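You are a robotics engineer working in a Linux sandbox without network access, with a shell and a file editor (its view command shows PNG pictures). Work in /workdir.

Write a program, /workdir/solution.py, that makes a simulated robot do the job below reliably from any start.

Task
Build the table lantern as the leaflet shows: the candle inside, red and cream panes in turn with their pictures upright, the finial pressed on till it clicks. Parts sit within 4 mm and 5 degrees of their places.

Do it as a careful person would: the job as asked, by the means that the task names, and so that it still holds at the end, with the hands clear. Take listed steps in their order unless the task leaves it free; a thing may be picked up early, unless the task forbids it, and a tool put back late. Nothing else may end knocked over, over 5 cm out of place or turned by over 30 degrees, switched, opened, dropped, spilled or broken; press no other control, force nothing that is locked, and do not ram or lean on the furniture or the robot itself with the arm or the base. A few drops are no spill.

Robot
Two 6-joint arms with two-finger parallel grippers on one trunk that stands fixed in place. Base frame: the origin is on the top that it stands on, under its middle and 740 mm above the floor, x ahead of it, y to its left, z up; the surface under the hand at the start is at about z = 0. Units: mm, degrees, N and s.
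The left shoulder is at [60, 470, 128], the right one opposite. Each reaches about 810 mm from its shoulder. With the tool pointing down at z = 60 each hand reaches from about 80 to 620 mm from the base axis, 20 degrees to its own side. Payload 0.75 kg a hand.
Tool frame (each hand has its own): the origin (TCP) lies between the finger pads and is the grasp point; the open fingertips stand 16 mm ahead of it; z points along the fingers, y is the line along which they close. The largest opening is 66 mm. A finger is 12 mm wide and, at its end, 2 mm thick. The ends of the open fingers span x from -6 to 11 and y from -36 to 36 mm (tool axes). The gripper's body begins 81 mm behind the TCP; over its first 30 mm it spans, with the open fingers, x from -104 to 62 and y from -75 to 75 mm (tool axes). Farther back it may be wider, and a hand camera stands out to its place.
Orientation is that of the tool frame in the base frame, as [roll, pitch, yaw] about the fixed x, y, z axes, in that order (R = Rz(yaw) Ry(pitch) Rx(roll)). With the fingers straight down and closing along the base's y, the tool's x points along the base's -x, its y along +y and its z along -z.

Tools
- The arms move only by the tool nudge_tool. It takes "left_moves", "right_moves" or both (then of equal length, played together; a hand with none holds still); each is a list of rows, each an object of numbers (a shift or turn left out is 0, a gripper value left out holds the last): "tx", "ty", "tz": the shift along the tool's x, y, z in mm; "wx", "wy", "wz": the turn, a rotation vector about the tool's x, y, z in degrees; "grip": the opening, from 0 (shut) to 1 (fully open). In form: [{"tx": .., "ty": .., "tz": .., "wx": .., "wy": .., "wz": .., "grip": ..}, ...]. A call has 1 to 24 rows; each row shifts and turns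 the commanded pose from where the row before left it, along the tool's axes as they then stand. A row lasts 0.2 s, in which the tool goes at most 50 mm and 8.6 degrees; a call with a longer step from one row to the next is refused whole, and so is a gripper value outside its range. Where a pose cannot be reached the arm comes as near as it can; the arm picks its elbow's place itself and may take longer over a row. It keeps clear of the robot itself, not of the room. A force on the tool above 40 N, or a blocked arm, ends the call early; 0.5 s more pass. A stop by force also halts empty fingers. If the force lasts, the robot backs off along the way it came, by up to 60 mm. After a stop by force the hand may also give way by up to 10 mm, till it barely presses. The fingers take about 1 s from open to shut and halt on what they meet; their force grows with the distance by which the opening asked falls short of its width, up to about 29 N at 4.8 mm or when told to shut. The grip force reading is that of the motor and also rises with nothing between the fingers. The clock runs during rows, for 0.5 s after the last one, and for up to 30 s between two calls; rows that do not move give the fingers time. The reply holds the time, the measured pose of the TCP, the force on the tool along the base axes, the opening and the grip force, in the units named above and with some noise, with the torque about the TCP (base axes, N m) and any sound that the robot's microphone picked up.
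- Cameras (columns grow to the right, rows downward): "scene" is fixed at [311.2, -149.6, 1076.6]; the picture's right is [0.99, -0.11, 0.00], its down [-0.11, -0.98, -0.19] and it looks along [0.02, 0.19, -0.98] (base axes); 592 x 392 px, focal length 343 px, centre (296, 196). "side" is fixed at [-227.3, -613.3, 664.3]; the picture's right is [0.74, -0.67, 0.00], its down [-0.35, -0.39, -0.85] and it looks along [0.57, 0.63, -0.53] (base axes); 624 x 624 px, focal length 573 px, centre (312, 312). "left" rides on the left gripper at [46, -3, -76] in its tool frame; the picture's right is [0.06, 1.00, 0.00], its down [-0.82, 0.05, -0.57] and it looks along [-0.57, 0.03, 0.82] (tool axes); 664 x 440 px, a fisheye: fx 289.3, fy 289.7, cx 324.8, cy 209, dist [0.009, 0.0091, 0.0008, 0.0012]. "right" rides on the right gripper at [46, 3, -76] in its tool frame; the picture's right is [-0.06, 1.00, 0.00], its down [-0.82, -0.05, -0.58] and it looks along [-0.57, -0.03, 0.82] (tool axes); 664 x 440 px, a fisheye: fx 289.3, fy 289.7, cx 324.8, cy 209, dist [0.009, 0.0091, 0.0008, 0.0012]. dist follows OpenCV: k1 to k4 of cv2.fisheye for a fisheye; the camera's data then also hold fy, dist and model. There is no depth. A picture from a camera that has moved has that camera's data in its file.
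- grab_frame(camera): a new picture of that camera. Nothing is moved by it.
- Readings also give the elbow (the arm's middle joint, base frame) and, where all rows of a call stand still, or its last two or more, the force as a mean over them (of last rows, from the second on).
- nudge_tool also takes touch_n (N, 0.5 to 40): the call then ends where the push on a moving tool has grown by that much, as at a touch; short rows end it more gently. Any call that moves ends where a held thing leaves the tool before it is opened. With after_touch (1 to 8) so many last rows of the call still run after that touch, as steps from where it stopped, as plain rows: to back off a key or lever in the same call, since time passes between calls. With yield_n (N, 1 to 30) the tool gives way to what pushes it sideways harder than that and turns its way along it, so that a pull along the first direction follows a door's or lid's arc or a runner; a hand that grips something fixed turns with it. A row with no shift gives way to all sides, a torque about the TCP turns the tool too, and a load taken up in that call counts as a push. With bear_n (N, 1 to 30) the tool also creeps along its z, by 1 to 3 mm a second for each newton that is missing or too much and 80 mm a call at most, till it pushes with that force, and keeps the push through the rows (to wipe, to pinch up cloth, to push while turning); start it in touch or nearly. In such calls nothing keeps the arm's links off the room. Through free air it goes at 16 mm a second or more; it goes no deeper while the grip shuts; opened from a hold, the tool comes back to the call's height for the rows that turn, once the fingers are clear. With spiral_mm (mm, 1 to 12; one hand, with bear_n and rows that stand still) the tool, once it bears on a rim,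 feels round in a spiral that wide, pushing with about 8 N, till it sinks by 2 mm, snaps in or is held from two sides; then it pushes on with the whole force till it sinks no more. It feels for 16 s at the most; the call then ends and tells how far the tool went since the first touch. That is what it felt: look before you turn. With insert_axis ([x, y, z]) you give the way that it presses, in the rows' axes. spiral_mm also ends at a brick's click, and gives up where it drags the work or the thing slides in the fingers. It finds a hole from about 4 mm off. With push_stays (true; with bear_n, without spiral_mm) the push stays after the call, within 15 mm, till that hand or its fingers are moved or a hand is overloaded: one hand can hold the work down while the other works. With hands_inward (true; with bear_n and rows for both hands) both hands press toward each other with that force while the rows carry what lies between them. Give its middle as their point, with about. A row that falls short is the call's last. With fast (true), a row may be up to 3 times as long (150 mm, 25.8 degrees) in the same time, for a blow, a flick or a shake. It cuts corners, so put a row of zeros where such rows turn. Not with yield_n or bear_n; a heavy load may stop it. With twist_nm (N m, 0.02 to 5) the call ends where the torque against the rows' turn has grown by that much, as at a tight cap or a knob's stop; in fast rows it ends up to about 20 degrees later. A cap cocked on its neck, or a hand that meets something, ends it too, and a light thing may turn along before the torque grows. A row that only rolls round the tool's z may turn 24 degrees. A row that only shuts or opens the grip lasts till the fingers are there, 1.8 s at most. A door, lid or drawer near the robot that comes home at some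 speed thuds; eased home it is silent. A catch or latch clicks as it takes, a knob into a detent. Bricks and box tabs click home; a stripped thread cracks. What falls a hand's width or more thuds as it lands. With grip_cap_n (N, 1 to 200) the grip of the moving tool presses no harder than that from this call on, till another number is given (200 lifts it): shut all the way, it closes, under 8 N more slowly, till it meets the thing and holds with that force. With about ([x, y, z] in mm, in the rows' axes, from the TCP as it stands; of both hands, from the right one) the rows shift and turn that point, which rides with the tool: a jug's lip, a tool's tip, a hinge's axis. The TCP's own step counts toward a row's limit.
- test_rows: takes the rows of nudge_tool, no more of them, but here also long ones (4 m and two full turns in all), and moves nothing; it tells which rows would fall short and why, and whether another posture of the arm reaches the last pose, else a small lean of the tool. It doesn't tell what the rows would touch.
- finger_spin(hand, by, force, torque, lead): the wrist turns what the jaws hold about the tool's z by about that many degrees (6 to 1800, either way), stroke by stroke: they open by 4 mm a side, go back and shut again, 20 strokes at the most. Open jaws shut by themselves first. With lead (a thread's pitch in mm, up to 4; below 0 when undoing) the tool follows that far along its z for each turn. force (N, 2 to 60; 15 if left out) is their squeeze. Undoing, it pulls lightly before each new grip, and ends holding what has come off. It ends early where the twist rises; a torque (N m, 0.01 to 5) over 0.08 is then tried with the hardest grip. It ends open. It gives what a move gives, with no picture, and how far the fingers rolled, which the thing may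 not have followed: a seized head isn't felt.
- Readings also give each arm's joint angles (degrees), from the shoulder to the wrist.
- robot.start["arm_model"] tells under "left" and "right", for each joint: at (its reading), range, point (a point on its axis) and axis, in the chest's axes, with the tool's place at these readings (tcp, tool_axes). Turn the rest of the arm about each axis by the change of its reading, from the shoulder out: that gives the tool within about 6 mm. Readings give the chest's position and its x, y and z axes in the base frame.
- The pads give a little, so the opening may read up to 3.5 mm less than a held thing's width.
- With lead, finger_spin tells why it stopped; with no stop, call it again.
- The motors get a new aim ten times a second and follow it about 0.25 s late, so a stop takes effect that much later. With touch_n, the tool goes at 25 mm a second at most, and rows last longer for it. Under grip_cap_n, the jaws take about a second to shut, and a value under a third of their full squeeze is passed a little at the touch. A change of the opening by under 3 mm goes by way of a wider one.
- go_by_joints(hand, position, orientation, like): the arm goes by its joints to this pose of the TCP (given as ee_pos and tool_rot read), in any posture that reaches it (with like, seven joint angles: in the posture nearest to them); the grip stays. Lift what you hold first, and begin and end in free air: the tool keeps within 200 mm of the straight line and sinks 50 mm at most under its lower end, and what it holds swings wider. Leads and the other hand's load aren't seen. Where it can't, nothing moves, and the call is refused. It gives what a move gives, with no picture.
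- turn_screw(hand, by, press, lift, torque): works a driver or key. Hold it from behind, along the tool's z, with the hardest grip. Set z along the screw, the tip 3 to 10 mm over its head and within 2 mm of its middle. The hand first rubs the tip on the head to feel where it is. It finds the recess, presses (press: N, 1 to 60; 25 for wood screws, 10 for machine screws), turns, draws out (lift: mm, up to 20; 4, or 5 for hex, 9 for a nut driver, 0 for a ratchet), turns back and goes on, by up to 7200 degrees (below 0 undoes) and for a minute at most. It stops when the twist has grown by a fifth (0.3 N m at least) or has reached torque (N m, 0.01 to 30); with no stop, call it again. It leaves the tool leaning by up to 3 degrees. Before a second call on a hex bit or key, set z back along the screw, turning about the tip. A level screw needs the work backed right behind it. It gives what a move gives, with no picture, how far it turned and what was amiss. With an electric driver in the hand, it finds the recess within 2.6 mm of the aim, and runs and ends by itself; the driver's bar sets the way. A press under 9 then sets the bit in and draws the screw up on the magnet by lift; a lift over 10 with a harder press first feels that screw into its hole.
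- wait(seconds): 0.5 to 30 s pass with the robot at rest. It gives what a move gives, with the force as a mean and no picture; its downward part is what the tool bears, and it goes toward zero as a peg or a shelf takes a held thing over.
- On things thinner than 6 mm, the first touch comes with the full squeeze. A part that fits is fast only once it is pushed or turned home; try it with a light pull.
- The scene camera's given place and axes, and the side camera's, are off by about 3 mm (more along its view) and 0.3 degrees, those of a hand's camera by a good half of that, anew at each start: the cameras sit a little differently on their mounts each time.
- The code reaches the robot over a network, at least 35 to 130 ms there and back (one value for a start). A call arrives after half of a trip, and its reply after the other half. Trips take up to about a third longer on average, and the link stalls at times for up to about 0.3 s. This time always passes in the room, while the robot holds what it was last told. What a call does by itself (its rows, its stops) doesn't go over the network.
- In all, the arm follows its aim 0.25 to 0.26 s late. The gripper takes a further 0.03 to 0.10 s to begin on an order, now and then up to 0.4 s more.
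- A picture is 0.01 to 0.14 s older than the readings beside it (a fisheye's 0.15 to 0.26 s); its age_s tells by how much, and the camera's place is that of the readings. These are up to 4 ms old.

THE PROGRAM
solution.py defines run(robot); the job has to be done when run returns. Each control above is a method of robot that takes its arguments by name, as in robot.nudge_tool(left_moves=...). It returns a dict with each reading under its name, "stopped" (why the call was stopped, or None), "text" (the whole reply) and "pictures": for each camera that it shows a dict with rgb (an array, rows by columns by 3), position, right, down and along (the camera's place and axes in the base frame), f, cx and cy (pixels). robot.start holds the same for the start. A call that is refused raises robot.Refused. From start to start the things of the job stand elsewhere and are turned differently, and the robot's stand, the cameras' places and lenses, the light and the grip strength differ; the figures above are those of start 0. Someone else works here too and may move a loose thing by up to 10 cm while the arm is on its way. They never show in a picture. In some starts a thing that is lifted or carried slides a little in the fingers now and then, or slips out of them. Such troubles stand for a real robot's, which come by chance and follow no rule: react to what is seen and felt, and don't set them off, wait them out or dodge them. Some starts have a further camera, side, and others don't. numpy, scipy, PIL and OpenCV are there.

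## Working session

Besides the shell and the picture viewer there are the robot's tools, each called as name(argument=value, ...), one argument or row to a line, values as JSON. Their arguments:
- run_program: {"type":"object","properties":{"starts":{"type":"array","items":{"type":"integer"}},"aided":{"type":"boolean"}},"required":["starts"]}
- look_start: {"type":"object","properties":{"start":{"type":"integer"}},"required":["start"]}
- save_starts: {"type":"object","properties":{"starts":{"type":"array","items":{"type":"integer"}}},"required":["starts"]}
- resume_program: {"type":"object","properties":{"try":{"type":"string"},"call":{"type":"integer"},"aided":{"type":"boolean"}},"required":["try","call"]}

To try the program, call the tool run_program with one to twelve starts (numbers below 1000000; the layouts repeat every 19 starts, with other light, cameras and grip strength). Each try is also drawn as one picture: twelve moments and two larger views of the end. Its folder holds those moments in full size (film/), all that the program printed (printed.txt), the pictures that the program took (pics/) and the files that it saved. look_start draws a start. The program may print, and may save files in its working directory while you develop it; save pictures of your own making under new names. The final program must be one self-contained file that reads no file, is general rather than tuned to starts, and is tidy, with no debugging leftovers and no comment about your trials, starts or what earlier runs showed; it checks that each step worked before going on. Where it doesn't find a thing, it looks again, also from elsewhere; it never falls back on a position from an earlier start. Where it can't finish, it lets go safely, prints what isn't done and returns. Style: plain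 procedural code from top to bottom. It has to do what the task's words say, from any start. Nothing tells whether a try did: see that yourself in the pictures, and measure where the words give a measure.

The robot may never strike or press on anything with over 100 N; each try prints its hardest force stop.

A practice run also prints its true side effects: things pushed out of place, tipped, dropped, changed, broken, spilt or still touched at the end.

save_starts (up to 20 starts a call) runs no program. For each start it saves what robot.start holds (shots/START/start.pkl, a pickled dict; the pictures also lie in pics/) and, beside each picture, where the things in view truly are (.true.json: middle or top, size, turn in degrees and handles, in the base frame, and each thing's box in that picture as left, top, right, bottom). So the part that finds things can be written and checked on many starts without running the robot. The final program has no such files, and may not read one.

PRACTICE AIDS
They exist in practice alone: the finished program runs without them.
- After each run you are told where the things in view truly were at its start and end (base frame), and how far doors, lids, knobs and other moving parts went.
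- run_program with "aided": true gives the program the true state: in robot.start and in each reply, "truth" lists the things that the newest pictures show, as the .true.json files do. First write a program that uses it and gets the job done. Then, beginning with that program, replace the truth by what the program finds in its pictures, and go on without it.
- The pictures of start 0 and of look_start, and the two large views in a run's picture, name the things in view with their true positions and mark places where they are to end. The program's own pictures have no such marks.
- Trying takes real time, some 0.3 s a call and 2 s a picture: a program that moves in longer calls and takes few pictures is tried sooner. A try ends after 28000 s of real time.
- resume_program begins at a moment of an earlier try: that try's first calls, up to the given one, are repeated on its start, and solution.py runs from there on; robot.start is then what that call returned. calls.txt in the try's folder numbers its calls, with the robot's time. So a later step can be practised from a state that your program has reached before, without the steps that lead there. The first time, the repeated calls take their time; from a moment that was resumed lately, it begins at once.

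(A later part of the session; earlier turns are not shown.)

```bash
cd /workdir && cat src/d_parts.py src/e_kin.py src/f_arm.py
```

```text
# ---------------------------------------------------------------- the parts' shapes

DECK = 26.0
PLINTH_RADIUS, FLANGE_RADIUS, FLANGE_TOP = 82.0, 88.0, 8.0
HOLE_RING, HOLE_RADIUS, WELL_RADIUS = 66.0, 4.9, 20.0
SLOT_RING, SLOT_HALF_LENGTH, SLOT_HALF_WIDTH = 57.13, 25.6, 3.1
FLOOR = 10.5

FINGER = [solid([(9, -0.7, 17.5), (-3, -0.7, 17.5), (9, 3, 17.5), (-3, 3, 17.5),
                 (18, 0.5, -33), (-18, 0.5, -33), (18, 24, -31), (-18, 24, -31)]),
          solid(np.r_[box(-18, 18, 0.5, 24, -34, -31), box(-29, 29, 3, 28, -56, -44), box(-29, 29, 3, 45, -80, -70)])]


def finger_bodies(tool, opening):
    sides = [tool @ np.diag([1, s, 1, 1]) @ pose((0, opening / 2, 0)) for s in (1, -1)]
    return [(piece, side) for side in sides for piece in FINGER]


def cavity_rims():
    """The rims of the slots, the holes and the well, each with a test for being inside it."""
    rims = []
    a, b = SLOT_HALF_WIDTH, SLOT_HALF_LENGTH
    slot = np.concatenate([edge_line((s * a, -b, 0), (s * a, b, 0), (-s, 0, 0)) for s in (1, -1)]
                          + [edge_line((-a, s * b, 0), (a, s * b, 0), (0, -s, 0), 1.2) for s in (1, -1)])
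    for k in range(6):
        rims.append((flat(0, 0, DECK, 30 + 60 * k) @ flat(SLOT_RING, 0), slot,
                     lambda p: np.minimum(a - np.abs(p[:, 0]), b - np.abs(p[:, 1]))))
        rims.append((flat(0, 0, DECK, 60 * k) @ flat(HOLE_RING, 0), edge_circle(HOLE_RADIUS, 0, 14, -1),
                     lambda p: HOLE_RADIUS - norm(p[:, :2], axis=1)))
    rims.append((flat(0, 0, DECK), edge_circle(WELL_RADIUS, 0, 40, -1), lambda p: WELL_RADIUS - norm(p[:, :2], axis=1)))
    return rims


def prism_edges(radius, z, dark=0.0):
    corners = ring(radius, z)
    return np.concatenate([edge_line(corners[k], corners[(k + 1) % 6], dark * ring(1, 0, 6, 30)[k], 3.5, 3) for k in range(6)])


RIMS = cavity_rims()
DECK_EDGES = prism_edges(PLINTH_RADIUS, DECK)
FOOT_EDGES = prism_edges(FLANGE_RADIUS, 0)


def plinth_outline(eye):
    """Rims count where a broad band of dark wall lies next to them."""
    edges = []
    clear = 0.009 * norm(eye - (0, 0, DECK))
    for T, rim, inside in RIMS:
        seen_from = apply(inv(T), eye)
        wall = np.ones(len(rim), bool)
        for depth in (0.15, clear):
            p = rim[:, :3] + depth * rim[:, 6:9]
            wall &= inside(p + (p - seen_from) * (DECK - FLOOR) / max(seen_from[2], 1.0)) < 0
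        edges.append(placed_edges(T, rim[wall]))
    outward = np.cross(DECK_EDGES[:, 3:6], (0, 0, 1))
    slope = ((eye - DECK_EDGES[:, :3]) * outward).sum(1) / max(eye[2] - DECK, 1.0)
    flange = (FLANGE_RADIUS - PLINTH_RADIUS) * 0.866 + slope * (DECK - FLANGE_TOP)
    edges.append(DECK_EDGES[(flange < 0) | (slope * (DECK - FLANGE_TOP) > clear)])
    return np.concatenate(edges)


def turned_outline(profile, creases=(), dark=0.0, step=2.0):
    """The outline of a round part with this profile of (radius, height), from the foot up."""
    profile = np.array([(0, profile[0][1])] + list(profile) + [(0, profile[-1][1])], float)
    runs = np.diff(profile, axis=0)
    normals = np.c_[runs[:, 1], -runs[:, 0]] / norm(runs, axis=1)[:, None]
    bodies = [(solid(np.r_[ring(max(r0 - 0.2, 0.1), z0 + 0.1, 20), ring(max(r1 - 0.2, 0.1), z1 - 0.1, 20)]), np.eye(4))
              for (r0, z0), (r1, z1) in zip(profile, profile[1:]) if z1 - z0 > 0.5]

    def outline(eye):
        edges = []
        bearing, distance = np.arctan2(eye[1], eye[0]), np.hypot(eye[0], eye[1]) + 1e-6
        for k in range(1, len(runs)):
            (r, z), (nr, nz) = profile[k], normals[k]
            if normals[k - 1, 0] * nz - normals[k - 1, 1] * nr > 0.05 and r > 2:
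                circle = edge_circle(r, z, int(max(16, 7 * r / step)))
                out = np.cross(circle[:, 3:6], (0, 0, 1))
                facing = [((eye - circle[:, :3]) * (n[0] * out + (0, 0, n[1]))).sum(1) > 0 for n in normals[k - 1:k + 1]]
                rim = facing[0] != facing[1]
                circle[rim, 6:9] = dark * (normals[k - 1, 0] * out[rim] + (0, 0, normals[k - 1, 1])
                                           + nr * out[rim] + (0, 0, nz))
                edges.append(circle[rim | (facing[0] & facing[1] & (z in creases))])
            cosine = (r * nr + (z - eye[2]) * nz) / (distance * max(nr, 1e-6))
            if abs(cosine) < 1 and norm(runs[k]) > 3:
                for a in bearing + np.arccos(cosine) * np.array([1, -1]):
                    out = np.array([np.cos(a), np.sin(a), 0])
                    edges.append(edge_line(r * out + (0, 0, z), profile[k + 1, 0] * out + (0, 0, profile[k + 1, 1]),
                                           dark * out, 1.5 * step, 1.0))
        edges = np.concatenate(edges)
        return edges[~hidden(eye, edges[:, :3], bodies)]

    return outline


def box_edges(corners, step):
    """The twelve edges of a box, each with the normals of the two faces that meet there."""
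    middle, edges = corners.mean(0), []
    for i, a in enumerate(corners):
        for axis, bit in enumerate((4, 2, 1)):
            if not i & bit:
                faces = np.delete(np.diag(np.sign(a - middle)), axis, 0)
                edges.append((edge_line(a, corners[i | bit], -faces.sum(0), step, 1.0), faces))
    return edges


PANE_HEIGHT, PANE_HALF_WIDTH, PANE_HALF_THICKNESS = 113.0, 25.0, 2.5
PICTURE_HALF_WIDTH, PICTURE_FOOT, PICTURE_TOP = 21.2, 15.8, 108.6
PANE_CORNERS = box(-PANE_HALF_THICKNESS, PANE_HALF_THICKNESS, -PANE_HALF_WIDTH, PANE_HALF_WIDTH, 0, PANE_HEIGHT)
PANE_EDGES = box_edges(PANE_CORNERS, 2.0)


def pane_outline(eye):
    edges = [line for line, faces in PANE_EDGES if ((faces @ (eye - line[0, :3])) > 0).sum() == 1]
    x, y = np.sign(eye[0]) * PANE_HALF_THICKNESS, PICTURE_HALF_WIDTH
    if abs(eye[0]) > 0.08 * norm(eye):
        edges += [edge_line((x, s * y, PICTURE_FOOT), (x, s * y, PICTURE_TOP), (0, s, 0), 3.0) for s in (1, -1)]
        edges += [edge_line((x, -y, z), (x, y, z), (0, 0, s), 1.5) for z, s in ((PICTURE_FOOT, -1), (PICTURE_TOP, 1))]
    return np.concatenate(edges)


POST_HEIGHT, PEG = 124.0, 12.0
POST_PROFILE = [(2.6, 0), (4.3, 4), (4.3, PEG), (6.5, PEG), (6.5, POST_HEIGHT - PEG), (4.3, POST_HEIGHT - PEG),
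                (4.3, POST_HEIGHT - 4), (2.6, POST_HEIGHT)]
CANDLE_PROFILE = [(19, 0), (19, 56), (17.8, 57.5), (1.5, 57.5), (3.9, 64.6), (0.5, 75)]
FINIAL_PROFILE = [(12.8, 0), (12.8, 15), (10.5, 15.1), (5, 20), (8.9, 24.5), (8.9, 28), (0.6, 39)]
KNOB_PROFILE = [(17, 44), (17, 58), (2.6, 58), (2.6, 70), (1.5, 71)]
post_outline = turned_outline(POST_PROFILE, dark=-1.0, step=1.2)
candle_outline = turned_outline(CANDLE_PROFILE)
finial_outline = turned_outline(FINIAL_PROFILE, creases=(15, 28), step=1.2)
knob_outline = turned_outline(KNOB_PROFILE, creases=(58,))

EAVE_RADIUS, EAVE_FOOT, EAVE_TOP, KNOB_TOP, PIN_TOP = 96.0, 14.0, 18.0, 58.0, 71.0
RIB_RADIUS, RIB_COURSE = 1.7, [(96, 19.1), (55.3, 27.0), (24, 41.7)]
RIB_LINES = np.concatenate([edge_line(a, b, step=3.5, trim=4) for foot, head in zip(RIB_COURSE, RIB_COURSE[1:])
                            for a, b in zip(ring(*foot), ring(*head))])
EAVE_EDGES = prism_edges(EAVE_RADIUS, EAVE_FOOT), prism_edges(EAVE_RADIUS, EAVE_TOP)
ROOF_COVER = [(solid(corners), np.eye(4)) for corners in (
    np.r_[ring(95, 14), ring(95, 17), ring(55, 25)], np.r_[ring(55, 25), ring(24, 39.5)], np.r_[ring(19, 44, 12), ring(19, 60, 12)])]


def roof_outline(eye):
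    low, high = EAVE_EDGES
    outside = ((eye - high[:, :3]) * np.cross(high[:, 3:6], (0, 0, 1))).sum(1) > 0
    side = np.cross(RIB_LINES[:, 3:6], eye - RIB_LINES[:, :3])
    side /= norm(side, axis=1)[:, None]
    edges = np.concatenate([high[~outside], low[outside]]
                           + [np.c_[RIB_LINES[:, :3] + s * RIB_RADIUS * side, RIB_LINES[:, 3:6], -s * side] for s in (1, -1)])
    return np.r_[edges[~hidden(eye, edges[:, :3], ROOF_COVER)], knob_outline(eye)]


BAR_TOP, BAR_HALF_LENGTH = 19.0, 132.0
BARS = [(-105.0, 14.5), (0.0, 12.5), (90.0, 12.5)]
BAR_EDGES = [edge for x, half in BARS
             for edge in box_edges(box(x - half, x + half, -BAR_HALF_LENGTH, BAR_HALF_LENGTH, 5, BAR_TOP), 4.0)]
BAR_BODIES = [solid(box(x - half + 0.5, x + half - 0.5, -131, 131, 4, BAR_TOP - 0.3)) for x, half in BARS]


def rack_outline(eye):
    edges = []
    for line, faces in BAR_EDGES:
        if faces[1, 2] > 0:
            side = faces[0] @ (eye - line[0, :3]) / norm(eye - line[:, :3], axis=1) ** 2
            edges.append(np.c_[line[:, :6], np.outer(side > 0, faces[0])][(side < 0) | (side > 6e-4)])
    return np.concatenate(edges)


# ---------------------------------------------------------------- the arms' kinematics

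JOINTS = [0, 1, 3, 4, 5, 6]


def make_chain(start, side):
    model = start['arm_model'][side]
    chest = from_axes(start['chest axes'], start['chest position'])
    axes = np.array(model['axis'], float)[JOINTS] @ chest[:3, :3].T
    return dict(axes=axes / norm(axes, axis=1)[:, None], points=apply(chest, np.array(model['point'])[JOINTS]),
                at=np.array(model['at'], float)[JOINTS], range=np.array(model['range'], float)[JOINTS],
                tool=chest @ from_axes(model['tool_axes'], model['tcp']))


def links(chain, q):
    """The tool's pose, and the joints' axes and points, at the joint angles q."""
    T, axes, points = np.eye(4), np.empty((6, 3)), np.empty((6, 3))
    for j in range(6):
        axes[j], points[j] = T[:3, :3] @ chain['axes'][j], T[:3, :3] @ chain['points'][j] + T[:3, 3]
        step = pose(turn=chain['axes'][j] * (q[j] - chain['at'][j]))
        step[:3, 3] = chain['points'][j] - step[:3, :3] @ chain['points'][j]
        T = T @ step
    return T @ chain['tool'], axes, points


def forward(chain, q):
    return links(chain, q)[0]


def joint_rates(chain, q, point=None):
    """The tool's pose, and the motion of a point on it for a degree of each joint."""
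    T, axes, points = links(chain, q)
    point = T[:3, 3] if point is None else point
    return T, np.r_[np.cross(axes, point - points).T * DEG, axes.T]


def solve(chain, T, q):
    """The joint angles near q that put the tool at T, or None."""
    q = np.array(q, float)
    for _ in range(30):
        here, rates = joint_rates(chain, q)
        miss = gap(T, here)
        if np.abs(miss).max() < 2e-3:
            return q
        step = np.linalg.solve(rates.T @ rates + 1e-4 * np.eye(6), rates.T @ miss)
        q += step / max(1, np.abs(step).max() / 20)
    return None


def grip_pose(position, yaw, pitch=0.0):
    """The tool pointing down, its camera behind it as seen along yaw, its tip pitched ahead."""
    return flat(*position, yaw) @ pose(turn=(0, 180 - pitch, 0))


def rows_between(A, B):
    """Rows from pose A to pose B, rounded as the robot rounds them, and the pose at which they end."""
    whole, start, rows = gap(B, A), A, []
    count = int(max(1, np.ceil(norm(whole[:3]) / 48), np.ceil(norm(whole[3:]) / 8.4)))
    for k in range(count):
        step = motion(inv(A) @ moved(start, whole * (k + 1) / count))
        step = np.r_[step[:3].round(1), step[3:].round(2)]
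        rows.append(dict(zip(('tx', 'ty', 'tz', 'wx', 'wy', 'wz'), map(float, step))))
        A = A @ pose(step[:3], step[3:])
    return rows, A


def read_pose(reply, side):
    T = pose(reply[side + '_ee_pos'])
    T[:3, :3] = Rotation.from_euler('xyz', reply[side + '_tool_rot'], degrees=True).as_matrix()
    return T


# ---------------------------------------------------------------- where the hands truly are
# The joints' readings, the arms' feet and the hand cameras' mounts are all a little off. These
# errors are estimated together with the places of the large things, from every picture of them.

SIDES = ('left', 'right')
ERRORS = {'left': slice(0, 18), 'right': slice(18, 36), 'plinth': slice(36, 39), 'rack': slice(39, 42), 'roof': slice(42, 45)}
ARM_DOUBT = [1.0, 0.7, 0.7, 2.2, 2.2, 2.5] + [1.3] * 3 + [0.2] * 3 + [1.5] * 3 + [0.3] * 3


def make_world(robot):
    world = dict(robot=robot, x=np.zeros(45), P=np.diag(np.array(ARM_DOUBT * 2 + [100.0] * 9) ** 2),
                 level={'plinth': 0.0, 'rack': 0.0, 'roof': TRAY_FLOOR}, known=set(), parts=[], tray=None, leaflet=None,
                 outline={'plinth': plinth_outline, 'rack': rack_outline, 'roof': roof_outline}, sounds='')
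    for side in SIDES:
        tool = read_pose(robot.start, side)
        world[side] = dict(chain=make_chain(robot.start, side), aim=tool, way=np.zeros(6), calibrated=False,
                           camera=inv(tool) @ make_view(robot.start['pictures'][side])['T'],
                           lag=np.array([[-0.2, -1.0, -0.45, -0.6, -0.3, -0.2], [0.2, 0.1, 0.45, 0.6, 0.3, 0.2]]))
    take_reply(world, robot.start)
    return world


def take_reply(world, reply):
    world['reply'] = reply
    world['sounds'] += str(reply.get('heard', ''))
    for side in SIDES:
        arm, tool = world[side], read_pose(reply, side)
        angles = np.array(reply[side + '_joint angles'], float)[JOINTS]
        exact = solve(arm['chain'], tool, angles)
        arm['q'] = exact if exact is not None and np.abs(exact - angles).max() < 1.5 else angles
        arm['opening'] = reply[side + '_width']


def foot_error(world, side, x):
    foot = pose(world[side]['chain']['points'][0])
    return foot @ pose(x[12:15], x[15:18]) @ inv(foot)


def tool_pose(world, side, q=None, x=None):
    x = (world['x'] if x is None else x)[ERRORS[side]]
    q = world[side]['q'] if q is None else q
    return foot_error(world, side, x) @ forward(world[side]['chain'], q + x[:6])


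def camera_mount(world, side, x=None):
    x = (world['x'] if x is None else x)[ERRORS[side]]
    return world[side]['camera'] @ pose(x[6:9], x[9:12])


def joints_for(world, side, T, near):
    """The joint readings at which the tool truly stands at T, or None."""
    x = world['x'][ERRORS[side]]
    q = solve(world[side]['chain'], inv(foot_error(world, side, x)) @ T, near + x[:6])
    return None if q is None else q - x[:6]


def thing_pose(world, name, x=None):
    a, b, yaw = (world['x'] if x is None else x)[ERRORS[name]]
    return flat(a, b, world['level'][name], yaw)


def set_thing(world, name, T, shift, turn):
    k = ERRORS[name]
    world['x'][k] = T[0, 3], T[1, 3], yaw_of(T)
    world['P'][k, :] = world['P'][:, k] = 0
    world['P'][k, k] = np.diag([shift, shift, turn]) ** 2
    world['known'].add(name)


def loosen(world, name, shift, turn):
    """Allows for a thing having been nudged."""
    world['P'][ERRORS[name], ERRORS[name]] += np.diag([shift, shift, turn]) ** 2


def error_rates(world, view, point, x, name=None):
    """How a thing at the point seems to move in a hand's picture with each of the errors."""
    side = view['side']
    rates = np.zeros((6, len(x)))
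    camera = tool_pose(world, side, view['q'], x) @ camera_mount(world, side, x)
    foot = pose(world[side]['chain']['points'][0])
    rigid = [np.block([[T[:3, :3], np.cross(T[:3, :3].T * DEG, point - T[:3, 3]).T], [np.zeros((3, 3)), T[:3, :3]]])
             for T in (camera, foot)]
    rates[:, ERRORS[side]] = -np.hstack([joint_rates(world[side]['chain'], view['q'] + x[ERRORS[side]][:6], point)[1]] + rigid)
    if name:
        rates[[0, 1, 5], np.arange(len(x))[ERRORS[name]]] = 1
    return rates


def unexplained(view, T):
    slack = spread_of(0.5, 0.25, T, view['T'][:3, 3])
    return slack @ slack.T + np.diag([0.1] * 3 + [0.1] * 3) ** 2


def doubt(world, view, T, name=None, extra=np.zeros((6, 6))):
    """One-sigma motions by which a thing may seem out of its expected place T in a hand's picture."""
    rates = error_rates(world, view, T[:3, 3], world['x'], name)
    return np.linalg.cholesky(rates @ world['P'] @ rates.T + unexplained(view, T) + extra @ extra.T)


def learn(world, view, name, found):
    """Takes in that a hand's picture showed the named thing as found."""
    side, x = view['side'], world['x']
    in_camera = inv(view['T']) @ found['T']
    noise = 2 * found['spread'] @ found['spread'].T + unexplained(view, found['T'])
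    for _ in range(3):
        seen = tool_pose(world, side, view['q'], x) @ camera_mount(world, side, x) @ in_camera
        rates = error_rates(world, view, seen[:3, 3], x, name)
        gain = world['P'] @ rates.T @ inv(rates @ world['P'] @ rates.T + noise)
        x = world['x'] + gain @ (gap(seen, thing_pose(world, name, x)) + rates @ (x - world['x']))
    P = world['P'] - gain @ rates @ world['P']
    world['x'], world['P'] = x, (P + P.T) / 2
    aim_view(world, view)
    found['T'] = view['T'] @ in_camera


def aim_view(world, view):
    view['tool'] = tool_pose(world, view['side'], view['q'])
    view['T'] = view['tool'] @ camera_mount(world, view['side'])
    view['blocks'] = finger_bodies(view['tool'], view['opening'])


def hand_view(world, side):
    """A picture from a hand's camera once the arm has come to rest."""
    take_reply(world, world['robot'].wait(seconds=0.5))
    view = make_view(world['robot'].grab_frame(camera=side)['pictures'][side])
    view.update(side=side, q=world[side]['q'].copy(), opening=world[side]['opening'])
    aim_view(world, view)
    return view


# ---------------------------------------------------------------- moving
# A joint stays stuck till its aim is some way off, and then trails it by that much. arm['lag'] holds
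# this lag for moving backwards and forwards; it is added to every aim and learned anew from each move.
LAG_LIMIT = np.array([0.5, 1.4, 1.0, 1.0, 0.7, 0.5])


def send(world, side, aims):
    """Plays the aims (poses in the terms of the readings). False if the robot stopped early."""
    arm, rows = world[side], []
    for aim in aims:
        more, arm['aim'] = rows_between(arm['aim'], aim)
        rows += more
    for k in range(0, len(rows), 24):
        reply = world['robot'].nudge_tool(**{side + '_moves': rows[k:k + 24]})
        take_reply(world, reply)
        if reply['stopped']:
            arm['aim'] = read_pose(reply, side)
            return False
    return True


def set_grip(world, side, opening):
    rows = [dict(grip=float(np.clip(opening / 66.0, 0, 1))), dict(tx=0.0), dict(tx=0.0)]
    take_reply(world, world['robot'].nudge_tool(**{side + '_moves': rows}))


def drive(world, side, path, learning=True):
    """Moves the joints through the readings in path, with their lag made good."""
    arm = world[side]
    path = np.array([arm['q']] + list(path))
    way, turning_point, aims = np.zeros(6), path[0].copy(), []
    for q in path[1:]:
        change = q - turning_point
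        moving = (np.abs(change) > 0.02) | (change * way > 0)
        way = np.where(moving, np.sign(change), way)
        turning_point = np.where(moving, q, turning_point)
        aim = turning_point + arm['lag'].mean(0) + way * (arm['lag'][1] - arm['lag'][0]) / 2
        aims.append(forward(arm['chain'], aim))
    arm['way'] = way
    if not send(world, side, aims):
        return False
    if learning and np.abs(path[-1] - arm['q']).max() > 4:
        arm['aim'] = forward(arm['chain'], arm['q'] + aim - path[-1])
        return False
    for j in np.flatnonzero(way) if learning else []:
        k = int(way[j] > 0)
        stuck = way[j] * (arm['q'][j] - path[0, j]) < 0.03 and len(path) == 2
        arm['lag'][k, j] += np.clip(aim[j] - arm['q'][j] - arm['lag'][k, j], -1, 1) * (1.0 if stuck else 0.7)
    arm['lag'] = arm['lag'].mean(0) + np.outer([-1, 1], np.clip((arm['lag'][1] - arm['lag'][0]) / 2, 0.08, LAG_LIMIT))
    return True


def go_on(world, side, path):
    """Carries the last move on through the path. No joint turns back, so that its lag stays the same."""
    arm = world[side]
    aim = solve(arm['chain'], arm['aim'], arm['q'])
    changes = np.array(path) - arm['q']
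    changes[(changes * arm['way'] < 0) & (np.abs(changes[-1]) < 0.2)] = 0
    return send(world, side, [forward(arm['chain'], aim + change) for change in changes])


def line_path(world, side, poses, stride=30.0, swing=6.0, start=None):
    """Joint readings along straight lines through the poses, or None if one is out of reach."""
    q = world[side]['q'] if start is None else start
    here, path = tool_pose(world, side, q), []
    for T in poses:
        d = gap(T, here)
        count = int(max(1, np.ceil(norm(d[:3]) / stride), np.ceil(norm(d[3:]) / swing)))
        for k in range(count):
            q = joints_for(world, side, moved(here, d * (k + 1) / count), q)
            if q is None:
                return None
            path.append(q)
        here = T
    return path
```

```bash
cd /workdir && cat src/g_find.py src/h_room.py src/i_plan.py
```

```text
# ---------------------------------------------------------------- finding things by their colours
# A picture is laid out as a map of the table at a thing's height. The thing is where the map has
# its colour within its shape and not around it.

MAP_STEP, MAP_CORNER, MAP_SIZE = 2.5, np.array([-150.0, -560.0]), (320, 448)
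MAP_POINTS = MAP_CORNER + MAP_STEP * np.stack(np.indices(MAP_SIZE), -1)
ROUND_THINGS = {'plinth': (20, 78, 86, 100), 'roof': (26, 84, 92, 106), 'candle': (57, 15, 24, 32), 'finial': (16, 10, 17, 24)}
USUAL_TABLE = (0.05, -0.17, 4.85)
TRAY, RACK_TRAY, RACK_TRAY_SHIFT, TRAY_FLOOR, TRAY_RIM = (145, 135), (145, 143), -15, 5.0, 13.0


def ramp(value, low, high):
    return np.clip((value - low) / (high - low), 0, 1)


def tints(view):
    """Each pixel's redness, blueness and brightness, as logarithms relative to the table's."""
    if 'tints' not in view:
        rgb = np.maximum(view['rgb'], 4)
        tint = np.log(np.stack([rgb[..., 0] / rgb[..., 1], rgb[..., 2] / rgb[..., 1], rgb.mean(2)], -1))
        pixels = project(view, np.insert(MAP_POINTS[60:240:3, 40:-40:3].reshape(-1, 2), 2, 0, axis=1))
        table = sample(tint, pixels[in_picture(view, pixels)])
        table = table[(np.abs(table - USUAL_TABLE) < (0.12, 0.14, 0.55)).all(1)]
        view['tints'] = tint - np.float32(np.median(table, 0) if len(table) > 200 else USUAL_TABLE)
    return np.moveaxis(view['tints'], 2, 0)


def likeness(view, name):
    red, blue, bright = tints(view)
    if name == 'plinth':
        return ramp(red, 0.05, 0.15) * ramp(red, 0.85, 0.7) * ramp(bright, 0.25, 0.1)
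    if name == 'roof':
        return ramp(red, 0.2, 0.75)
    if name == 'finial':
        return ramp(blue, -0.2, -0.55) * ramp(red + blue / 2, 0.25, 0.05)
    if name == 'tray':
        return ramp(red, -0.08, -0.2) * ramp(bright, -1.5, -1.1)
    if name == 'leaflet':
        return ramp(bright, -0.1, 0.5)
    return ramp(bright, -0.1, 0.5) * ramp(blue, 0.0, -0.08) * ramp(blue, -0.45, -0.3)


def match(views, name, z, shapes, bodies=()):
    """For each place on the map, how well the best of the shapes (inside, around) fits, and which."""
    points = np.insert(MAP_POINTS.reshape(-1, 2), 2, z, axis=1)
    total, weight = np.zeros((len(shapes),) + MAP_SIZE), np.zeros((len(shapes),) + MAP_SIZE)
    for view in views:
        seen = in_sight(view, points, bodies).reshape(MAP_SIZE).astype(np.float32)
        like = seen * sample(likeness(view, name).astype(np.float32), project(view, points)).reshape(MAP_SIZE)
        for k, masks in enumerate(shapes):
            sums = [[cv2.filter2D(image, -1, mask / np.float32(mask.sum()), borderType=cv2.BORDER_CONSTANT)
                     for image in (like, seen)] for mask in masks]
            (inside, inside_seen), (around, around_seen) = sums
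            trust = ramp(np.minimum(inside_seen, around_seen), 0.3, 0.8)
            total[k] += trust * (inside / np.maximum(inside_seen, 0.1) - around / np.maximum(around_seen, 0.1))
            weight[k] += trust
    score = total / np.maximum(weight, 1)
    return score.max(0), score.argmax(0)


def shape_grid(reach, yaw=0.0):
    steps = np.arange(-int(reach / MAP_STEP), int(reach / MAP_STEP) + 1) * MAP_STEP
    x, y = np.meshgrid(steps, steps, indexing='ij')
    c, s = np.cos(yaw * DEG), np.sin(yaw * DEG)
    return c * x + s * y, c * y - s * x


def round_places(views, name, bodies=(), count=5, about=None):
    """The likeliest places of a round thing, best first, each as (score, place)."""
    z, inner, near, far = ROUND_THINGS[name]
    r = np.hypot(*shape_grid(far))
    score = match(views, name, z, [(r <= inner, (r >= near) & (r <= far))], bodies)[0]
    if about is not None:
        score[norm(MAP_POINTS - about, axis=2) > 30] = -1
    places = []
    for _ in range(count):
        best = np.unravel_index(score.argmax(), MAP_SIZE)
        places.append((score[best], MAP_POINTS[best]))
        score[norm(MAP_POINTS - MAP_POINTS[best], axis=2) < near] = -1
    return places


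def best_turned(views, name, z, shape, reach, allowed):
    """The score and pose of a thing that stands about square to the robot."""
    yaws = np.arange(-21, 22, 3)
    score, which = match(views, name, z, [shape(*shape_grid(reach, yaw)) for yaw in yaws])
    best = np.unravel_index(np.where(allowed, score, -1).argmax(), MAP_SIZE)
    return score[best], flat(*MAP_POINTS[best], 0, yaws[which[best]])


def tray_shape(x, y):
    edge = np.maximum(np.abs(x) - TRAY[0], np.abs(y) - TRAY[1])
    return (edge < 0) & (edge > -12), (edge > 0) & (edge < 12)


def rack_shape(x, y):
    edge = np.maximum(np.abs(x - RACK_TRAY_SHIFT) - RACK_TRAY[0], np.abs(y) - RACK_TRAY[1])
    bars = np.any([(np.abs(x - at) < half) & (np.abs(y) < BAR_HALF_LENGTH) for at, half in BARS], 0)
    return (edge < 0) & ~bars & ((edge > -12) | (np.abs(y) > 80)), ((edge > 0) & (edge < 12)) | bars


def leaflet_shape(x, y):
    return (np.abs(y) < 200) & (x > 0) & (x < 15), (np.abs(y) < 200) & (x < 0) & (x > -15)


# ---------------------------------------------------------------- the parts and the room around them
# A part has a pose, 'at', in a frame: that of a large thing, of a hand, or of the table (None).

def column(radius, z0, z1, count=10):
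    return np.r_[ring(radius, z0, count), ring(radius, z1, count)]


def make_kind(outline, hulls, turns, grip, pitches, widths, depths, play):
    """turns: how many turns about its axis leave it alike. grip: where the tool holds it.
    widths: the opening to take it, while it is held, and to let it go.
    depths: how far it goes into its seat, and how far the hand takes it. play: its room in the seat."""
    return dict(outline=outline, bodies=[solid(hull) for hull in hulls], skin=np.concatenate(hulls),
                turns=np.arange(turns) * 360.0 / turns, grip=grip, pitches=pitches, play=play,
                **dict(zip(('open', 'width', 'let go'), widths)), depth=depths[0], carried=depths[1])


KINDS = {
    'candle': make_kind(candle_outline, [column(18.8, 0, 57), column(3, 57, 74, 5)],
                        24, (0, 0, 48), (10, 20, 30), (62, 36.3, 50), (16.0, 15.0), 1.3),
    'pane': make_kind(pane_outline, [np.concatenate([box(-2.3, 2.3, -y, y, 0, 112.8) for y in (8, 24.8)])],
                      2, (0, 0, 112), (20, 25, 15, 30), (62, 48.4, 55), (15.5, 11.0), 0.9),
    'post': make_kind(post_outline, [column(6.2, PEG, POST_HEIGHT - PEG), column(3, 0, POST_HEIGHT, 5)],
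                      24, (-2, 0, 124.5), (20, 28), (30, 11.7, 22), (12.0, 7.5), 2.2),
    'roof': make_kind(roof_outline, [np.concatenate([ring(r, 0, 18) for r in (25, 50, 71)] + [column(82, 0, 14, 6)]),
                                     np.r_[column(95, 14, 17, 6), ring(82, 14, 6, 30), ring(24, 39)], column(16.5, 39, 57.7)],
                      6, (0, 0, 62), (10, 20), (60, 33.3, 50), (12.0, 12.0), 2.5),
    'finial': make_kind(finial_outline, [column(12.5, 0, 15), column(7, 15, 36, 6)],
                        24, (0, 0, 21), (10, 20, 0, 30), (42, 23.5, 36), (13.0, 13.0), 1.2)}

ROOF_LEVEL = 126.0
CANDLE_SEAT, ROOF_SEAT, FINIAL_SEAT = flat(0, 0, 10), flat(0, 0, ROOF_LEVEL), flat(0, 0, ROOF_LEVEL + KNOB_TOP)
PANE_SEATS = [flat(0, 0, FLOOR, 30 + 60 * k) @ flat(SLOT_RING, 0) for k in range(6)]
POST_SEATS = [flat(0, 0, DECK - PEG, 60 * k) @ flat(HOLE_RING, 0) for k in range(6)]
RACKED_PANES = [flat(x, y, 5) for x in (0, 90) for y in (-90, 0, 90)]
RACKED_POSTS = [flat(-105, y, 7) for y in np.arange(-112.5, 113, 45)]

PLINTH_BODIES = [solid(column(PLINTH_RADIUS - 0.3, 0, DECK - 0.3, 6)), solid(column(FLANGE_RADIUS, 0, FLANGE_TOP, 6))]
TABLE_BODY = solid(box(-400, 900, -900, 900, -50, 0))
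TRUNK_BODIES = [solid(column(58, 0, 110)), solid(column(34, 0, 900))]
LEAFLET_BODY = solid([(x, y, z) for y in (-230, 230) for x, z in ((-4, 0), (160, 285), (160, 0))])
WALL_BODIES = [solid(box(370, 500, -1200, 500, 0, 900)), solid(box(-800, 500, 380, 500, 0, 900))]


def rim_bodies(half_x, half_y):
    return [solid(box(*sorted((s * half_x, s * (half_x - 6))), -half_y, half_y, 0, TRAY_RIM)) for s in (1, -1)] \
        + [solid(box(-half_x, half_x, *sorted((s * half_y, s * (half_y - 6))), 0, TRAY_RIM)) for s in (1, -1)]


TRAY_BODIES, RACK_TRAY_BODIES = rim_bodies(*TRAY), rim_bodies(*RACK_TRAY)


def add_part(world, name, kind, frame, at):
    part = dict(KINDS[kind], name=name, kind=kind, frame=frame, at=at, found=True, seated=False)
    world['parts'].append(part)
    return part


def part_named(world, name):
    return next(part for part in world['parts'] if part['name'] == name)


def held_part(world, side):
    return next((part for part in world['parts'] if part['frame'] == side), None)


def frame_pose(world, frame):
    if frame is None:
        return np.eye(4)
    return tool_pose(world, frame) if frame in SIDES else thing_pose(world, frame)


def part_pose(world, part):
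    return frame_pose(world, part['frame']) @ part['at']


def work_bodies(world, without=(), held=False):
    """The things on the table, as (planes, pose)."""
    bodies = []
    if 'plinth' in world['known']:
        bodies += [(body, thing_pose(world, 'plinth')) for body in PLINTH_BODIES]
    if 'rack' in world['known']:
        bodies += [(body, thing_pose(world, 'rack')) for body in BAR_BODIES]
    for part in world['parts']:
        if part['found'] and part['name'] not in without and (held or part['frame'] not in SIDES):
            bodies += [(body, part_pose(world, part)) for body in part['bodies']]
    return bodies


def tray_bodies(world):
    bodies = [] if world['tray'] is None else [(body, world['tray']) for body in TRAY_BODIES]
    if 'rack' in world['known']:
        bodies += [(body, thing_pose(world, 'rack') @ flat(RACK_TRAY_SHIFT, 0)) for body in RACK_TRAY_BODIES]
    return bodies


def wall_bodies(world):
    """The robot's trunk, the leaflet, and the walls of the corner in which the rack stands."""
    bodies = [(body, np.eye(4)) for body in TRUNK_BODIES]
    if world['leaflet'] is not None:
        bodies.append((LEAFLET_BODY, world['leaflet']))
    if 'rack' in world['known']:
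        bodies += [(body, thing_pose(world, 'rack')) for body in WALL_BODIES]
    return bodies


def stacked(bodies):
    """All the bodies' planes in base axes, as one array."""
    planes = [planes @ inv(T) for planes, T in bodies] or [np.array([[0, 0, 0, 1e3]])]
    most = max(map(len, planes))
    return np.array([np.resize(some, (most, 4)) for some in planes], np.float32)


def distances(stack, points):
    """How far each point is from the nearest body, or a little less."""
    lifted = np.c_[points, np.ones(len(points))].astype(np.float32)
    return (stack.reshape(-1, 4) @ lifted.T).reshape(stack.shape[:2] + (-1,)).max(1).min(0)


def slab_points(x0, x1, y0, y1, levels):
    x, y = np.linspace(x0, x1, int((x1 - x0) / 12) + 2), np.linspace(y0, y1, int((y1 - y0) / 12) + 2)
    return [(a, b, z) for z in levels for a in x for b in y if z == levels[0] or a in x[[0, -1]] or b in y[[0, -1]]]


HAND_POINTS = np.array(slab_points(-40, 40, -75, 75, (-81, -125)) + slab_points(-104, 62, -28, 28, (-81, -135)))
FINGER_POINTS = np.array([(x * half, y * thick, z) for z, half, thick in (
    (17, 8, 3), (8, 10, 7), (-4, 12, 12), (-18, 15, 18), (-32, 18, 24), (-50, 29, 30), (-70, 29, 45))
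    for x in (-1, 0, 1) for y in (0, 1)])
LIMB_RADIUS, WRIST_LENGTH = 40.0, 200.0


def finger_points(opening):
    one = FINGER_POINTS + (0, opening / 2, 0)
    return np.r_[one, one * (1, -1, 1)]


def limb_points(world, side, q):
    joints = links(world[side]['chain'], q)[2]
    return np.r_[np.linspace(joints[1], joints[2], 4)[2:], np.linspace(joints[2], joints[4], 8)[1:], joints[5:]]


def arm_bodies(world, side):
    """Rough bodies of an arm, for what it hides from the scene camera."""
    joints = links(world[side]['chain'], world[side]['q'])[2]
    lump = box(-35, 35, -35, 35, -35, 35)
    return [(solid(np.r_[lump + joints[a], lump + joints[b]]), np.eye(4)) for a, b in ((1, 2), (2, 4), (4, 5))] \
        + [(solid(np.r_[HAND_POINTS, finger_points(66)]), tool_pose(world, side))]


# ---------------------------------------------------------------- choosing postures and ways

MARGIN = 16.0
JOINT_ROOM, JOINT_EASE = np.array([5, 5, 27, 5, 3, 8]), np.array([20, 20, 25, 20, 15, 60])


class Trouble(Exception):
    """A step went wrong."""


def shoulder_of(world, side):
    return world[side]['chain']['points'][1]


def bearing_of(vector):
    return np.arctan2(vector[1], vector[0]) / DEG


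def joint_cost(world, side, q):
    """Grows as joints near their limits or the arm is stretched; infinite where that is too near."""
    if q is None:
        return np.inf
    limits = world[side]['chain']['range']
    room = np.minimum(q - limits[:, 0], limits[:, 1] - q) - JOINT_ROOM
    if (room < 0).any() or q[4] < 15:
        return np.inf
    return (np.maximum(1 - room / JOINT_EASE, 0) ** 2).sum() + (q[3] / 60) ** 2


def joints_at(world, side, T):
    """The readings for a tool pose with the elbow up and the wrist bent down, or None."""
    wrist = apply(T, (0, 0, -WRIST_LENGTH)) - shoulder_of(world, side)
    if norm(wrist) > 605:
        return None
    chain, bend = world[side]['chain'], 2 * np.arccos(norm(wrist) / 606) / DEG
    slope = np.arcsin(wrist[2] / norm(wrist)) / DEG - bend / 2
    guess = np.array([bearing_of(wrist) * chain['axes'][0, 2], 79 - slope - bend, bend + 11, 0, 80 + slope, 0])
    tool, axes, _ = links(chain, guess)
    guess[5] = wrap(yaw_of(T) - yaw_of(tool)) * np.sign(axes[5, 2])
    q = joints_for(world, side, T, guess)
    return None if q is None else wrap(q)


def surroundings(world, without=(), more=()):
    return dict(work=stacked(work_bodies(world, without) + tray_bodies(world) + list(more)), walls=stacked(wall_bodies(world)))


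def room_for(around, points, radius=0.0):
    """The room that these points have. The walls' bodies have the margin in them already."""
    return min(distances(around['work'], points).min(), distances(around['walls'], points).min() + MARGIN) - radius


def arm_room(world, side, q, around):
    return min(room_for(around, apply(tool_pose(world, side, q), HAND_POINTS)),
               room_for(around, limb_points(world, side, q), LIMB_RADIUS))


def stance_cost(world, side, T, lift, around, opening=None):
    """How awkward it is to have the tool at T and to rise straight up from there."""
    cost = 0.0
    for height, weight in ((lift, 0.5), (0, 1.0)):
        q = joints_at(world, side, raised(T, height))
        cost += weight * joint_cost(world, side, q)
        room = arm_room(world, side, q, around) if cost < np.inf else 0.0
        if room < MARGIN:
            return np.inf
        cost += weight * max(1 - (room - MARGIN) / 25, 0) ** 2
    if opening is not None:
        room = room_for(around, apply(T, finger_points(opening)))
        cost += 2 * max(1 - room / 14, 0) ** 2 if room > -4 else np.inf
    return cost


def easiest(world, side, poses, lift, around, opening=None):
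    """The cost and the number of the least awkward of these poses of the tool."""
    costs = [stance_cost(world, side, T, lift, around, opening) for T in poses]
    return min(costs), int(np.argmin(costs))


def joint_line(world, side, a, b):
    count = max(norm(tool_pose(world, side, a)[:3, 3] - tool_pose(world, side, b)[:3, 3]) / 36, np.abs(b - a).max() / 6.5)
    return list(np.linspace(a, b, int(count) + 2)[1:])


def moving_room(world, side, q, around):
    """The room of the arm with its fingers and what they hold."""
    points, part = finger_points(world[side]['opening']), held_part(world, side)
    if part:
        points = np.r_[points, apply(part['at'], part['skin'])]
    points = apply(tool_pose(world, side, q), points)
    return min(arm_room(world, side, q, around), room_for(around, points), points[:, 2].min() - TRAY_FLOOR)


def ways_up(world, side, q, around):
    """Paths straight up from q that end in free air. Beyond its reach the arm swings up from the shoulder."""
    path, ways, room = [q], [], moving_room(world, side, q, around)
    for _ in range(20):
        if room >= MARGIN:
            ways.append(list(path))
        higher = joints_for(world, side, raised(tool_pose(world, side, path[-1]), 12), path[-1])
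        straight = joint_cost(world, side, higher) < np.inf
        if not straight:
            higher = path[-1] - (0, 1.5, 0, 0, 0, 0)
        before, room = room, moving_room(world, side, higher, around)
        if len(ways) == 12 or (not straight and room < min(before - 1, MARGIN)):
            break
        path.append(higher)
    return ways


def route(world, side, start, goal, around):
    """A clear path of joint readings: up, across and down. None if there is none."""
    ups, downs = ways_up(world, side, start, around), ways_up(world, side, goal, around)
    pairs = [(up, down) for up in ups[::2] + ups[-1:] for down in downs[::2] + downs[-1:]]
    for up, down in sorted(pairs, key=lambda pair: len(pair[0]) + len(pair[1]) + 0.1 * abs(len(pair[0]) - len(pair[1]))):
        across = joint_line(world, side, up[-1], down[-1])
        fine = np.linspace(up[-1], down[-1], 2 * len(across) + 1)[1:-1]
        if all(moving_room(world, side, q, around) >= MARGIN - 4 for q in fine):
            corner = [up[-1]] * 2 * (len(up) > 1)
            return up[1:2] + up[2:-1:2] + corner + across + down[:0:-2] + down[1:2] + [goal]
    return None


def park_pose(world, side):
    return grip_pose(shoulder_of(world, side) + (210, 0, 140), 0, 10)


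def move(world, side, path, learning=True, mover=None):
    """Follows a path, and makes sure that the arm got through and still has what it held."""
    done = mover(world, side, path) if mover else drive(world, side, path, learning)
    part = held_part(world, side)
    if part and world[side]['opening'] < 0.7 * part['width']:
        part.update(frame=None, at=part_pose(world, part), found=False)
        raise Trouble('the %s slipped out of the fingers' % part['name'])
    if not done:
        raise Trouble('the %s arm was held up (%s)' % (side, world['reply']['stopped'] or 'it fell short'))


def travel(world, side, T):
    """Takes the tool to T, over and around all that is known."""
    goal, around = joints_at(world, side, T), surroundings(world)
    if goal is None:
        raise Trouble('the %s arm cannot reach there' % side)
    path = route(world, side, world[side]['q'], goal, around)
    for y in (0.5, 1.0) if path is None else ():
        via = joints_at(world, side, grip_pose((280, y * shoulder_of(world, side)[1], 300), 0, 20))
        halves = route(world, side, world[side]['q'], via, around), route(world, side, via, goal, around)
        if path is None and None not in halves:
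            path = halves[0] + halves[1]
    if path is None:
        raise Trouble('the %s arm has no clear way' % side)
    move(world, side, path)


def straight(world, side, T, stride=12.0, learning=True, mover=None):
    path = line_path(world, side, [T], stride)
    if path is None:
        raise Trouble('the %s arm cannot reach there' % side)
    move(world, side, path, learning, mover)


def rise(world, side, height, stride=8.0):
    straight(world, side, raised(tool_pose(world, side), height), stride)


SLACK = np.array([0.15, 0.15, 0.2, 0.3, 0.25, 0.25])


def settle(world, side, T, tolerance, point=(0, 0, 0), tries=5):
    """Comes down onto T again and again till the point of the tool is well placed.
    Each time all joints back off first, so that they arrive with the same lag."""
    q = joints_for(world, side, T, world[side]['q'])
    above = None if q is None else joints_for(world, side, raised(T, 8), q)
    if above is None:
        raise Trouble('the %s arm cannot reach there' % side)
    back = above + np.sign(above - q) * SLACK
    for k in range(tries):
        move(world, side, [back, back, (back + q) / 2, q])
        miss = apply(tool_pose(world, side), point) - apply(T, point)
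        if norm(miss * (1, 1, 0.3)) < tolerance * (1 + 0.15 * k):
            break


def park(world, side):
    if norm(tool_pose(world, side)[:3, 3] - park_pose(world, side)[:3, 3]) > 40:
        travel(world, side, park_pose(world, side))


def other(side):
    return SIDES[1 - SIDES.index(side)]
```

```bash
cd /workdir && cat src/j_look.py
```

```text
# ---------------------------------------------------------------- looking

def scene_view(world):
    view = make_view(world['robot'].grab_frame(camera='scene')['pictures']['scene'])
    view['blocks'] = arm_bodies(world, 'left') + arm_bodies(world, 'right')
    return view


def viewing_pose(world, side, target, swing=0.0, distance=150.0):
    """The cost and the pose for looking at a point, from about swing degrees off the arm's own direction."""
    around, ahead = surroundings(world), bearing_of(target - shoulder_of(world, side)) + swing
    best = np.inf, None
    for extra, far, pitch, turn in sorted(((far / 60 + abs(pitch - 15) / 40 + abs(turn) / 60, far, pitch, turn)
                                           for far in (0, 45, 90, 140) for pitch in (0, 15, 30, 45) for turn in range(-120, 121, 30))):
        if extra < best[0]:
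            T = grip_pose(target, ahead + turn, pitch) @ pose((0, 0, -distance - far))
            cost = extra + stance_cost(world, side, T, 0, around)
            spare = 0 if world[side]['calibrated'] else 25
            if cost < best[0] and moving_room(world, side, joints_at(world, side, T), around) > MARGIN + spare:
                best = cost, T
    return best


def look_at(world, side, target, swing=0.0, distance=150.0):
    T = viewing_pose(world, side, np.array(target, float), swing, distance)[1]
    if T is None:
        raise Trouble('the %s hand cannot get a view there' % side)
    park(world, other(side))
    travel(world, side, T)
    return hand_view(world, side)


def nearest_free_side(world, place):
    sides = [side for side in SIDES if not held_part(world, side)]
    return min(sides, key=lambda side: norm(shoulder_of(world, side)[:2] - place[:2]))


def see(world, view, name, yaws=(0,)):
    """Fits a large thing's outline in a hand's picture and learns from it. Its pose there, or None."""
    T = thing_pose(world, name)
    bodies = work_bodies(world, ['roof'] * (name != 'rack'), held=True)
    if name == 'plinth' and part_named(world, 'roof')['frame'] != 'plinth':
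        bodies = work_bodies(world, held=True)
    spread = 1.5 * doubt(world, view, T, name)
    starts = [T @ flat(0, 0, 0, yaw) for yaw in yaws]
    found = max((fit([view], world['outline'][name], start, spread, bodies) for start in starts), key=lambda r: r['score'])
    if found['share'] < 0.62 or found['count'] < 40:
        return None
    if len(yaws) > 1:
        world['x'][ERRORS[name]][2] = yaw_of(found['T'])
    learn(world, view, name, found)
    return found['T']


def see_part(world, view, part, T, shift, turn, about=None):
    """Fits a part's outline near T in a hand's picture. Its pose there, or None."""
    spread = spread_of(shift, turn, T, about)
    if part['frame'] != view['side']:
        spread = 1.3 * doubt(world, view, T, part['frame'], spread)
    found = fit([view], part['outline'], T, spread, work_bodies(world, [part['name']], held=True))
    return found['T'] if found['share'] > 0.55 and found['count'] > 20 else None


def taken(world, place, name):
    """Whether something else is known to be at this place."""
    bodies = work_bodies(world, [name]) + wall_bodies(world)[2:]
    if name == 'plinth':
        bodies = [(body, T) for body, T in bodies if norm(T[:2, 3] - thing_pose(world, 'plinth')[:2, 3]) > 70]
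    return distances(stacked(bodies), np.array([[*place, z] for z in (6, 16)])).min() < 10 or norm(place) < 55


def level_at(world, place):
    trays = [] if world['tray'] is None else [(world['tray'], TRAY)]
    trays.append((thing_pose(world, 'rack') @ flat(RACK_TRAY_SHIFT, 0), RACK_TRAY))
    return TRAY_FLOOR * any((np.abs(apply(inv(T), (*place, 0))[:2]) < half).all() for T, half in trays)


def confirm(world, name, place):
    """Goes to see whether the thing is at this place, and takes in where exactly."""
    side, part = nearest_free_side(world, place), None if name == 'plinth' else part_named(world, name)
    if name in ERRORS:
        set_thing(world, name, flat(*place), 10, 8)
    else:
        part.update(frame=None, at=flat(*place, level_at(world, place)))
    if part:
        part['found'] = True
    view = look_at(world, side, (*place, 25), 0, 150 if name in ERRORS else 120)
    if name in ERRORS:
        return see(world, view, name, range(0, 60, 15)) is not None
    for large in ('plinth', 'roof'):
        if large in world['known'] and norm(thing_pose(world, large)[:2, 3] - place) < 200:
            see(world, view, large)
    score, nearer = round_places([view], name, work_bodies(world, [name]), 1, place)[0]
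    T = see_part(world, view, part, flat(*nearer, part['at'][2, 3]), (5, 5, 2), (0.5, 0.5, 0.01)) if score > 0.2 else None
    part['found'] = T is not None
    if part['found']:
        part['at'] = flat(*T[:3, 3])
    return part['found']


SEARCH_PLACES = [(110, -130), (110, 130), (60, -290), (260, -120), (380, -60), (300, 90), (220, -330), (400, -260)]


def locate(world, name, views=()):
    """Finds the plinth, the roof, the candle or the finial: from the scene camera, else with the hands' cameras."""
    tried = []
    if name != 'plinth':
        part_named(world, name)['found'] = False
    for place in [None] + SEARCH_PLACES:
        if place is not None:
            views = [look_at(world, nearest_free_side(world, np.array(place)), (*place, 0), 0, 260)]
        elif not views:
            for side in SIDES:
                park(world, side)
            views = [scene_view(world)]
        places = [at for score, at in round_places(views, name, count=12)
                  if score > 0.25 and not taken(world, at, name) and sum(norm(at - old) < 25 for old in tried) < 2]
        for at in places[:2]:
            tried.append(at)
            if confirm(world, name, at):
                return
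            if name != 'plinth':
                part_named(world, name)['found'] = False
    raise Trouble('the %s cannot be found' % name)


def find_rack(world, view):
    """Measures the rack with the left hand's camera, and tells the red panes from the cream ones."""
    for swing, distance in ((30, 230), (0, 260), (60, 260)):
        view = look_at(world, 'left', apply(thing_pose(world, 'rack'), (0, 0, 20)), swing, distance)
        if see(world, view, 'rack') is not None:
            break
    else:
        raise Trouble('the rack cannot be found')
    panes = [part for part in world['parts'] if part['kind'] == 'pane']
    face = np.array([(0, y, z) for y in range(-18, 19, 6) for z in range(70, 105, 6)])
    redness = [np.median(sample(view_tint, project(view, apply(part_pose(world, part), face))))
               for view_tint in [np.ascontiguousarray(tints(view)[0])] for part in panes]
    for rank, k in enumerate(np.argsort(redness)[::-1]):
        panes[k].update(name='%s pane %d' % ('red' if rank < 3 else 'cream', rank % 3 + 1), red=rank < 3)


def survey(world):
    """Finds everything, and from several views of the plinth how each arm's readings are off."""
    for side in SIDES:
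        tool = tool_pose(world, side)
        if tool[2, 3] < 240:
            drive(world, side, joint_line(world, side, world[side]['q'], world[side]['q'] - (0, 8, 0, 0, 0, 0)))
        park(world, side)
    scene = scene_view(world)
    score, rack = best_turned([scene], 'tray', 8, rack_shape, 230, MAP_POINTS[..., 1] > 0)
    if score < 0.3:
        raise Trouble('the rack cannot be found')
    set_thing(world, 'rack', rack, 8, 2.5)
    score, tray = best_turned([scene], 'tray', 8, tray_shape, 220, norm(MAP_POINTS - rack[:2, 3], axis=2) > 250)
    world['tray'] = tray if score > 0.3 else None
    score, leaflet = best_turned([scene], 'leaflet', 8, leaflet_shape, 210, MAP_POINTS[..., 0] > rack[0, 3] + 100)
    world['leaflet'] = leaflet if score > 0.15 else None
    for k, at in enumerate(RACKED_PANES):
        add_part(world, 'pane %d' % k, 'pane', 'rack', at)
    for k, at in enumerate(RACKED_POSTS):
        add_part(world, 'post %d' % (k + 1), 'post', 'rack', at)
    for name in ('roof', 'candle', 'finial'):
        add_part(world, name, name, 'roof' if name == 'roof' else None, np.eye(4))['found'] = False
    locate(world, 'plinth', [scene])
    for side in ('right', 'left'):
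        for swing, distance in ((0, 190), (-55, 150), (55, 140)):
            view = look_at(world, side, apply(thing_pose(world, 'plinth'), (0, 0, DECK)), swing, distance)
            if see(world, view, 'plinth') is None:
                locate(world, 'plinth')
        world[side]['calibrated'] = True
        if side == 'right':
            locate(world, 'roof', [scene])
    find_rack(world, view)
    for name in ('finial', 'candle'):
        locate(world, name, [scene])
```

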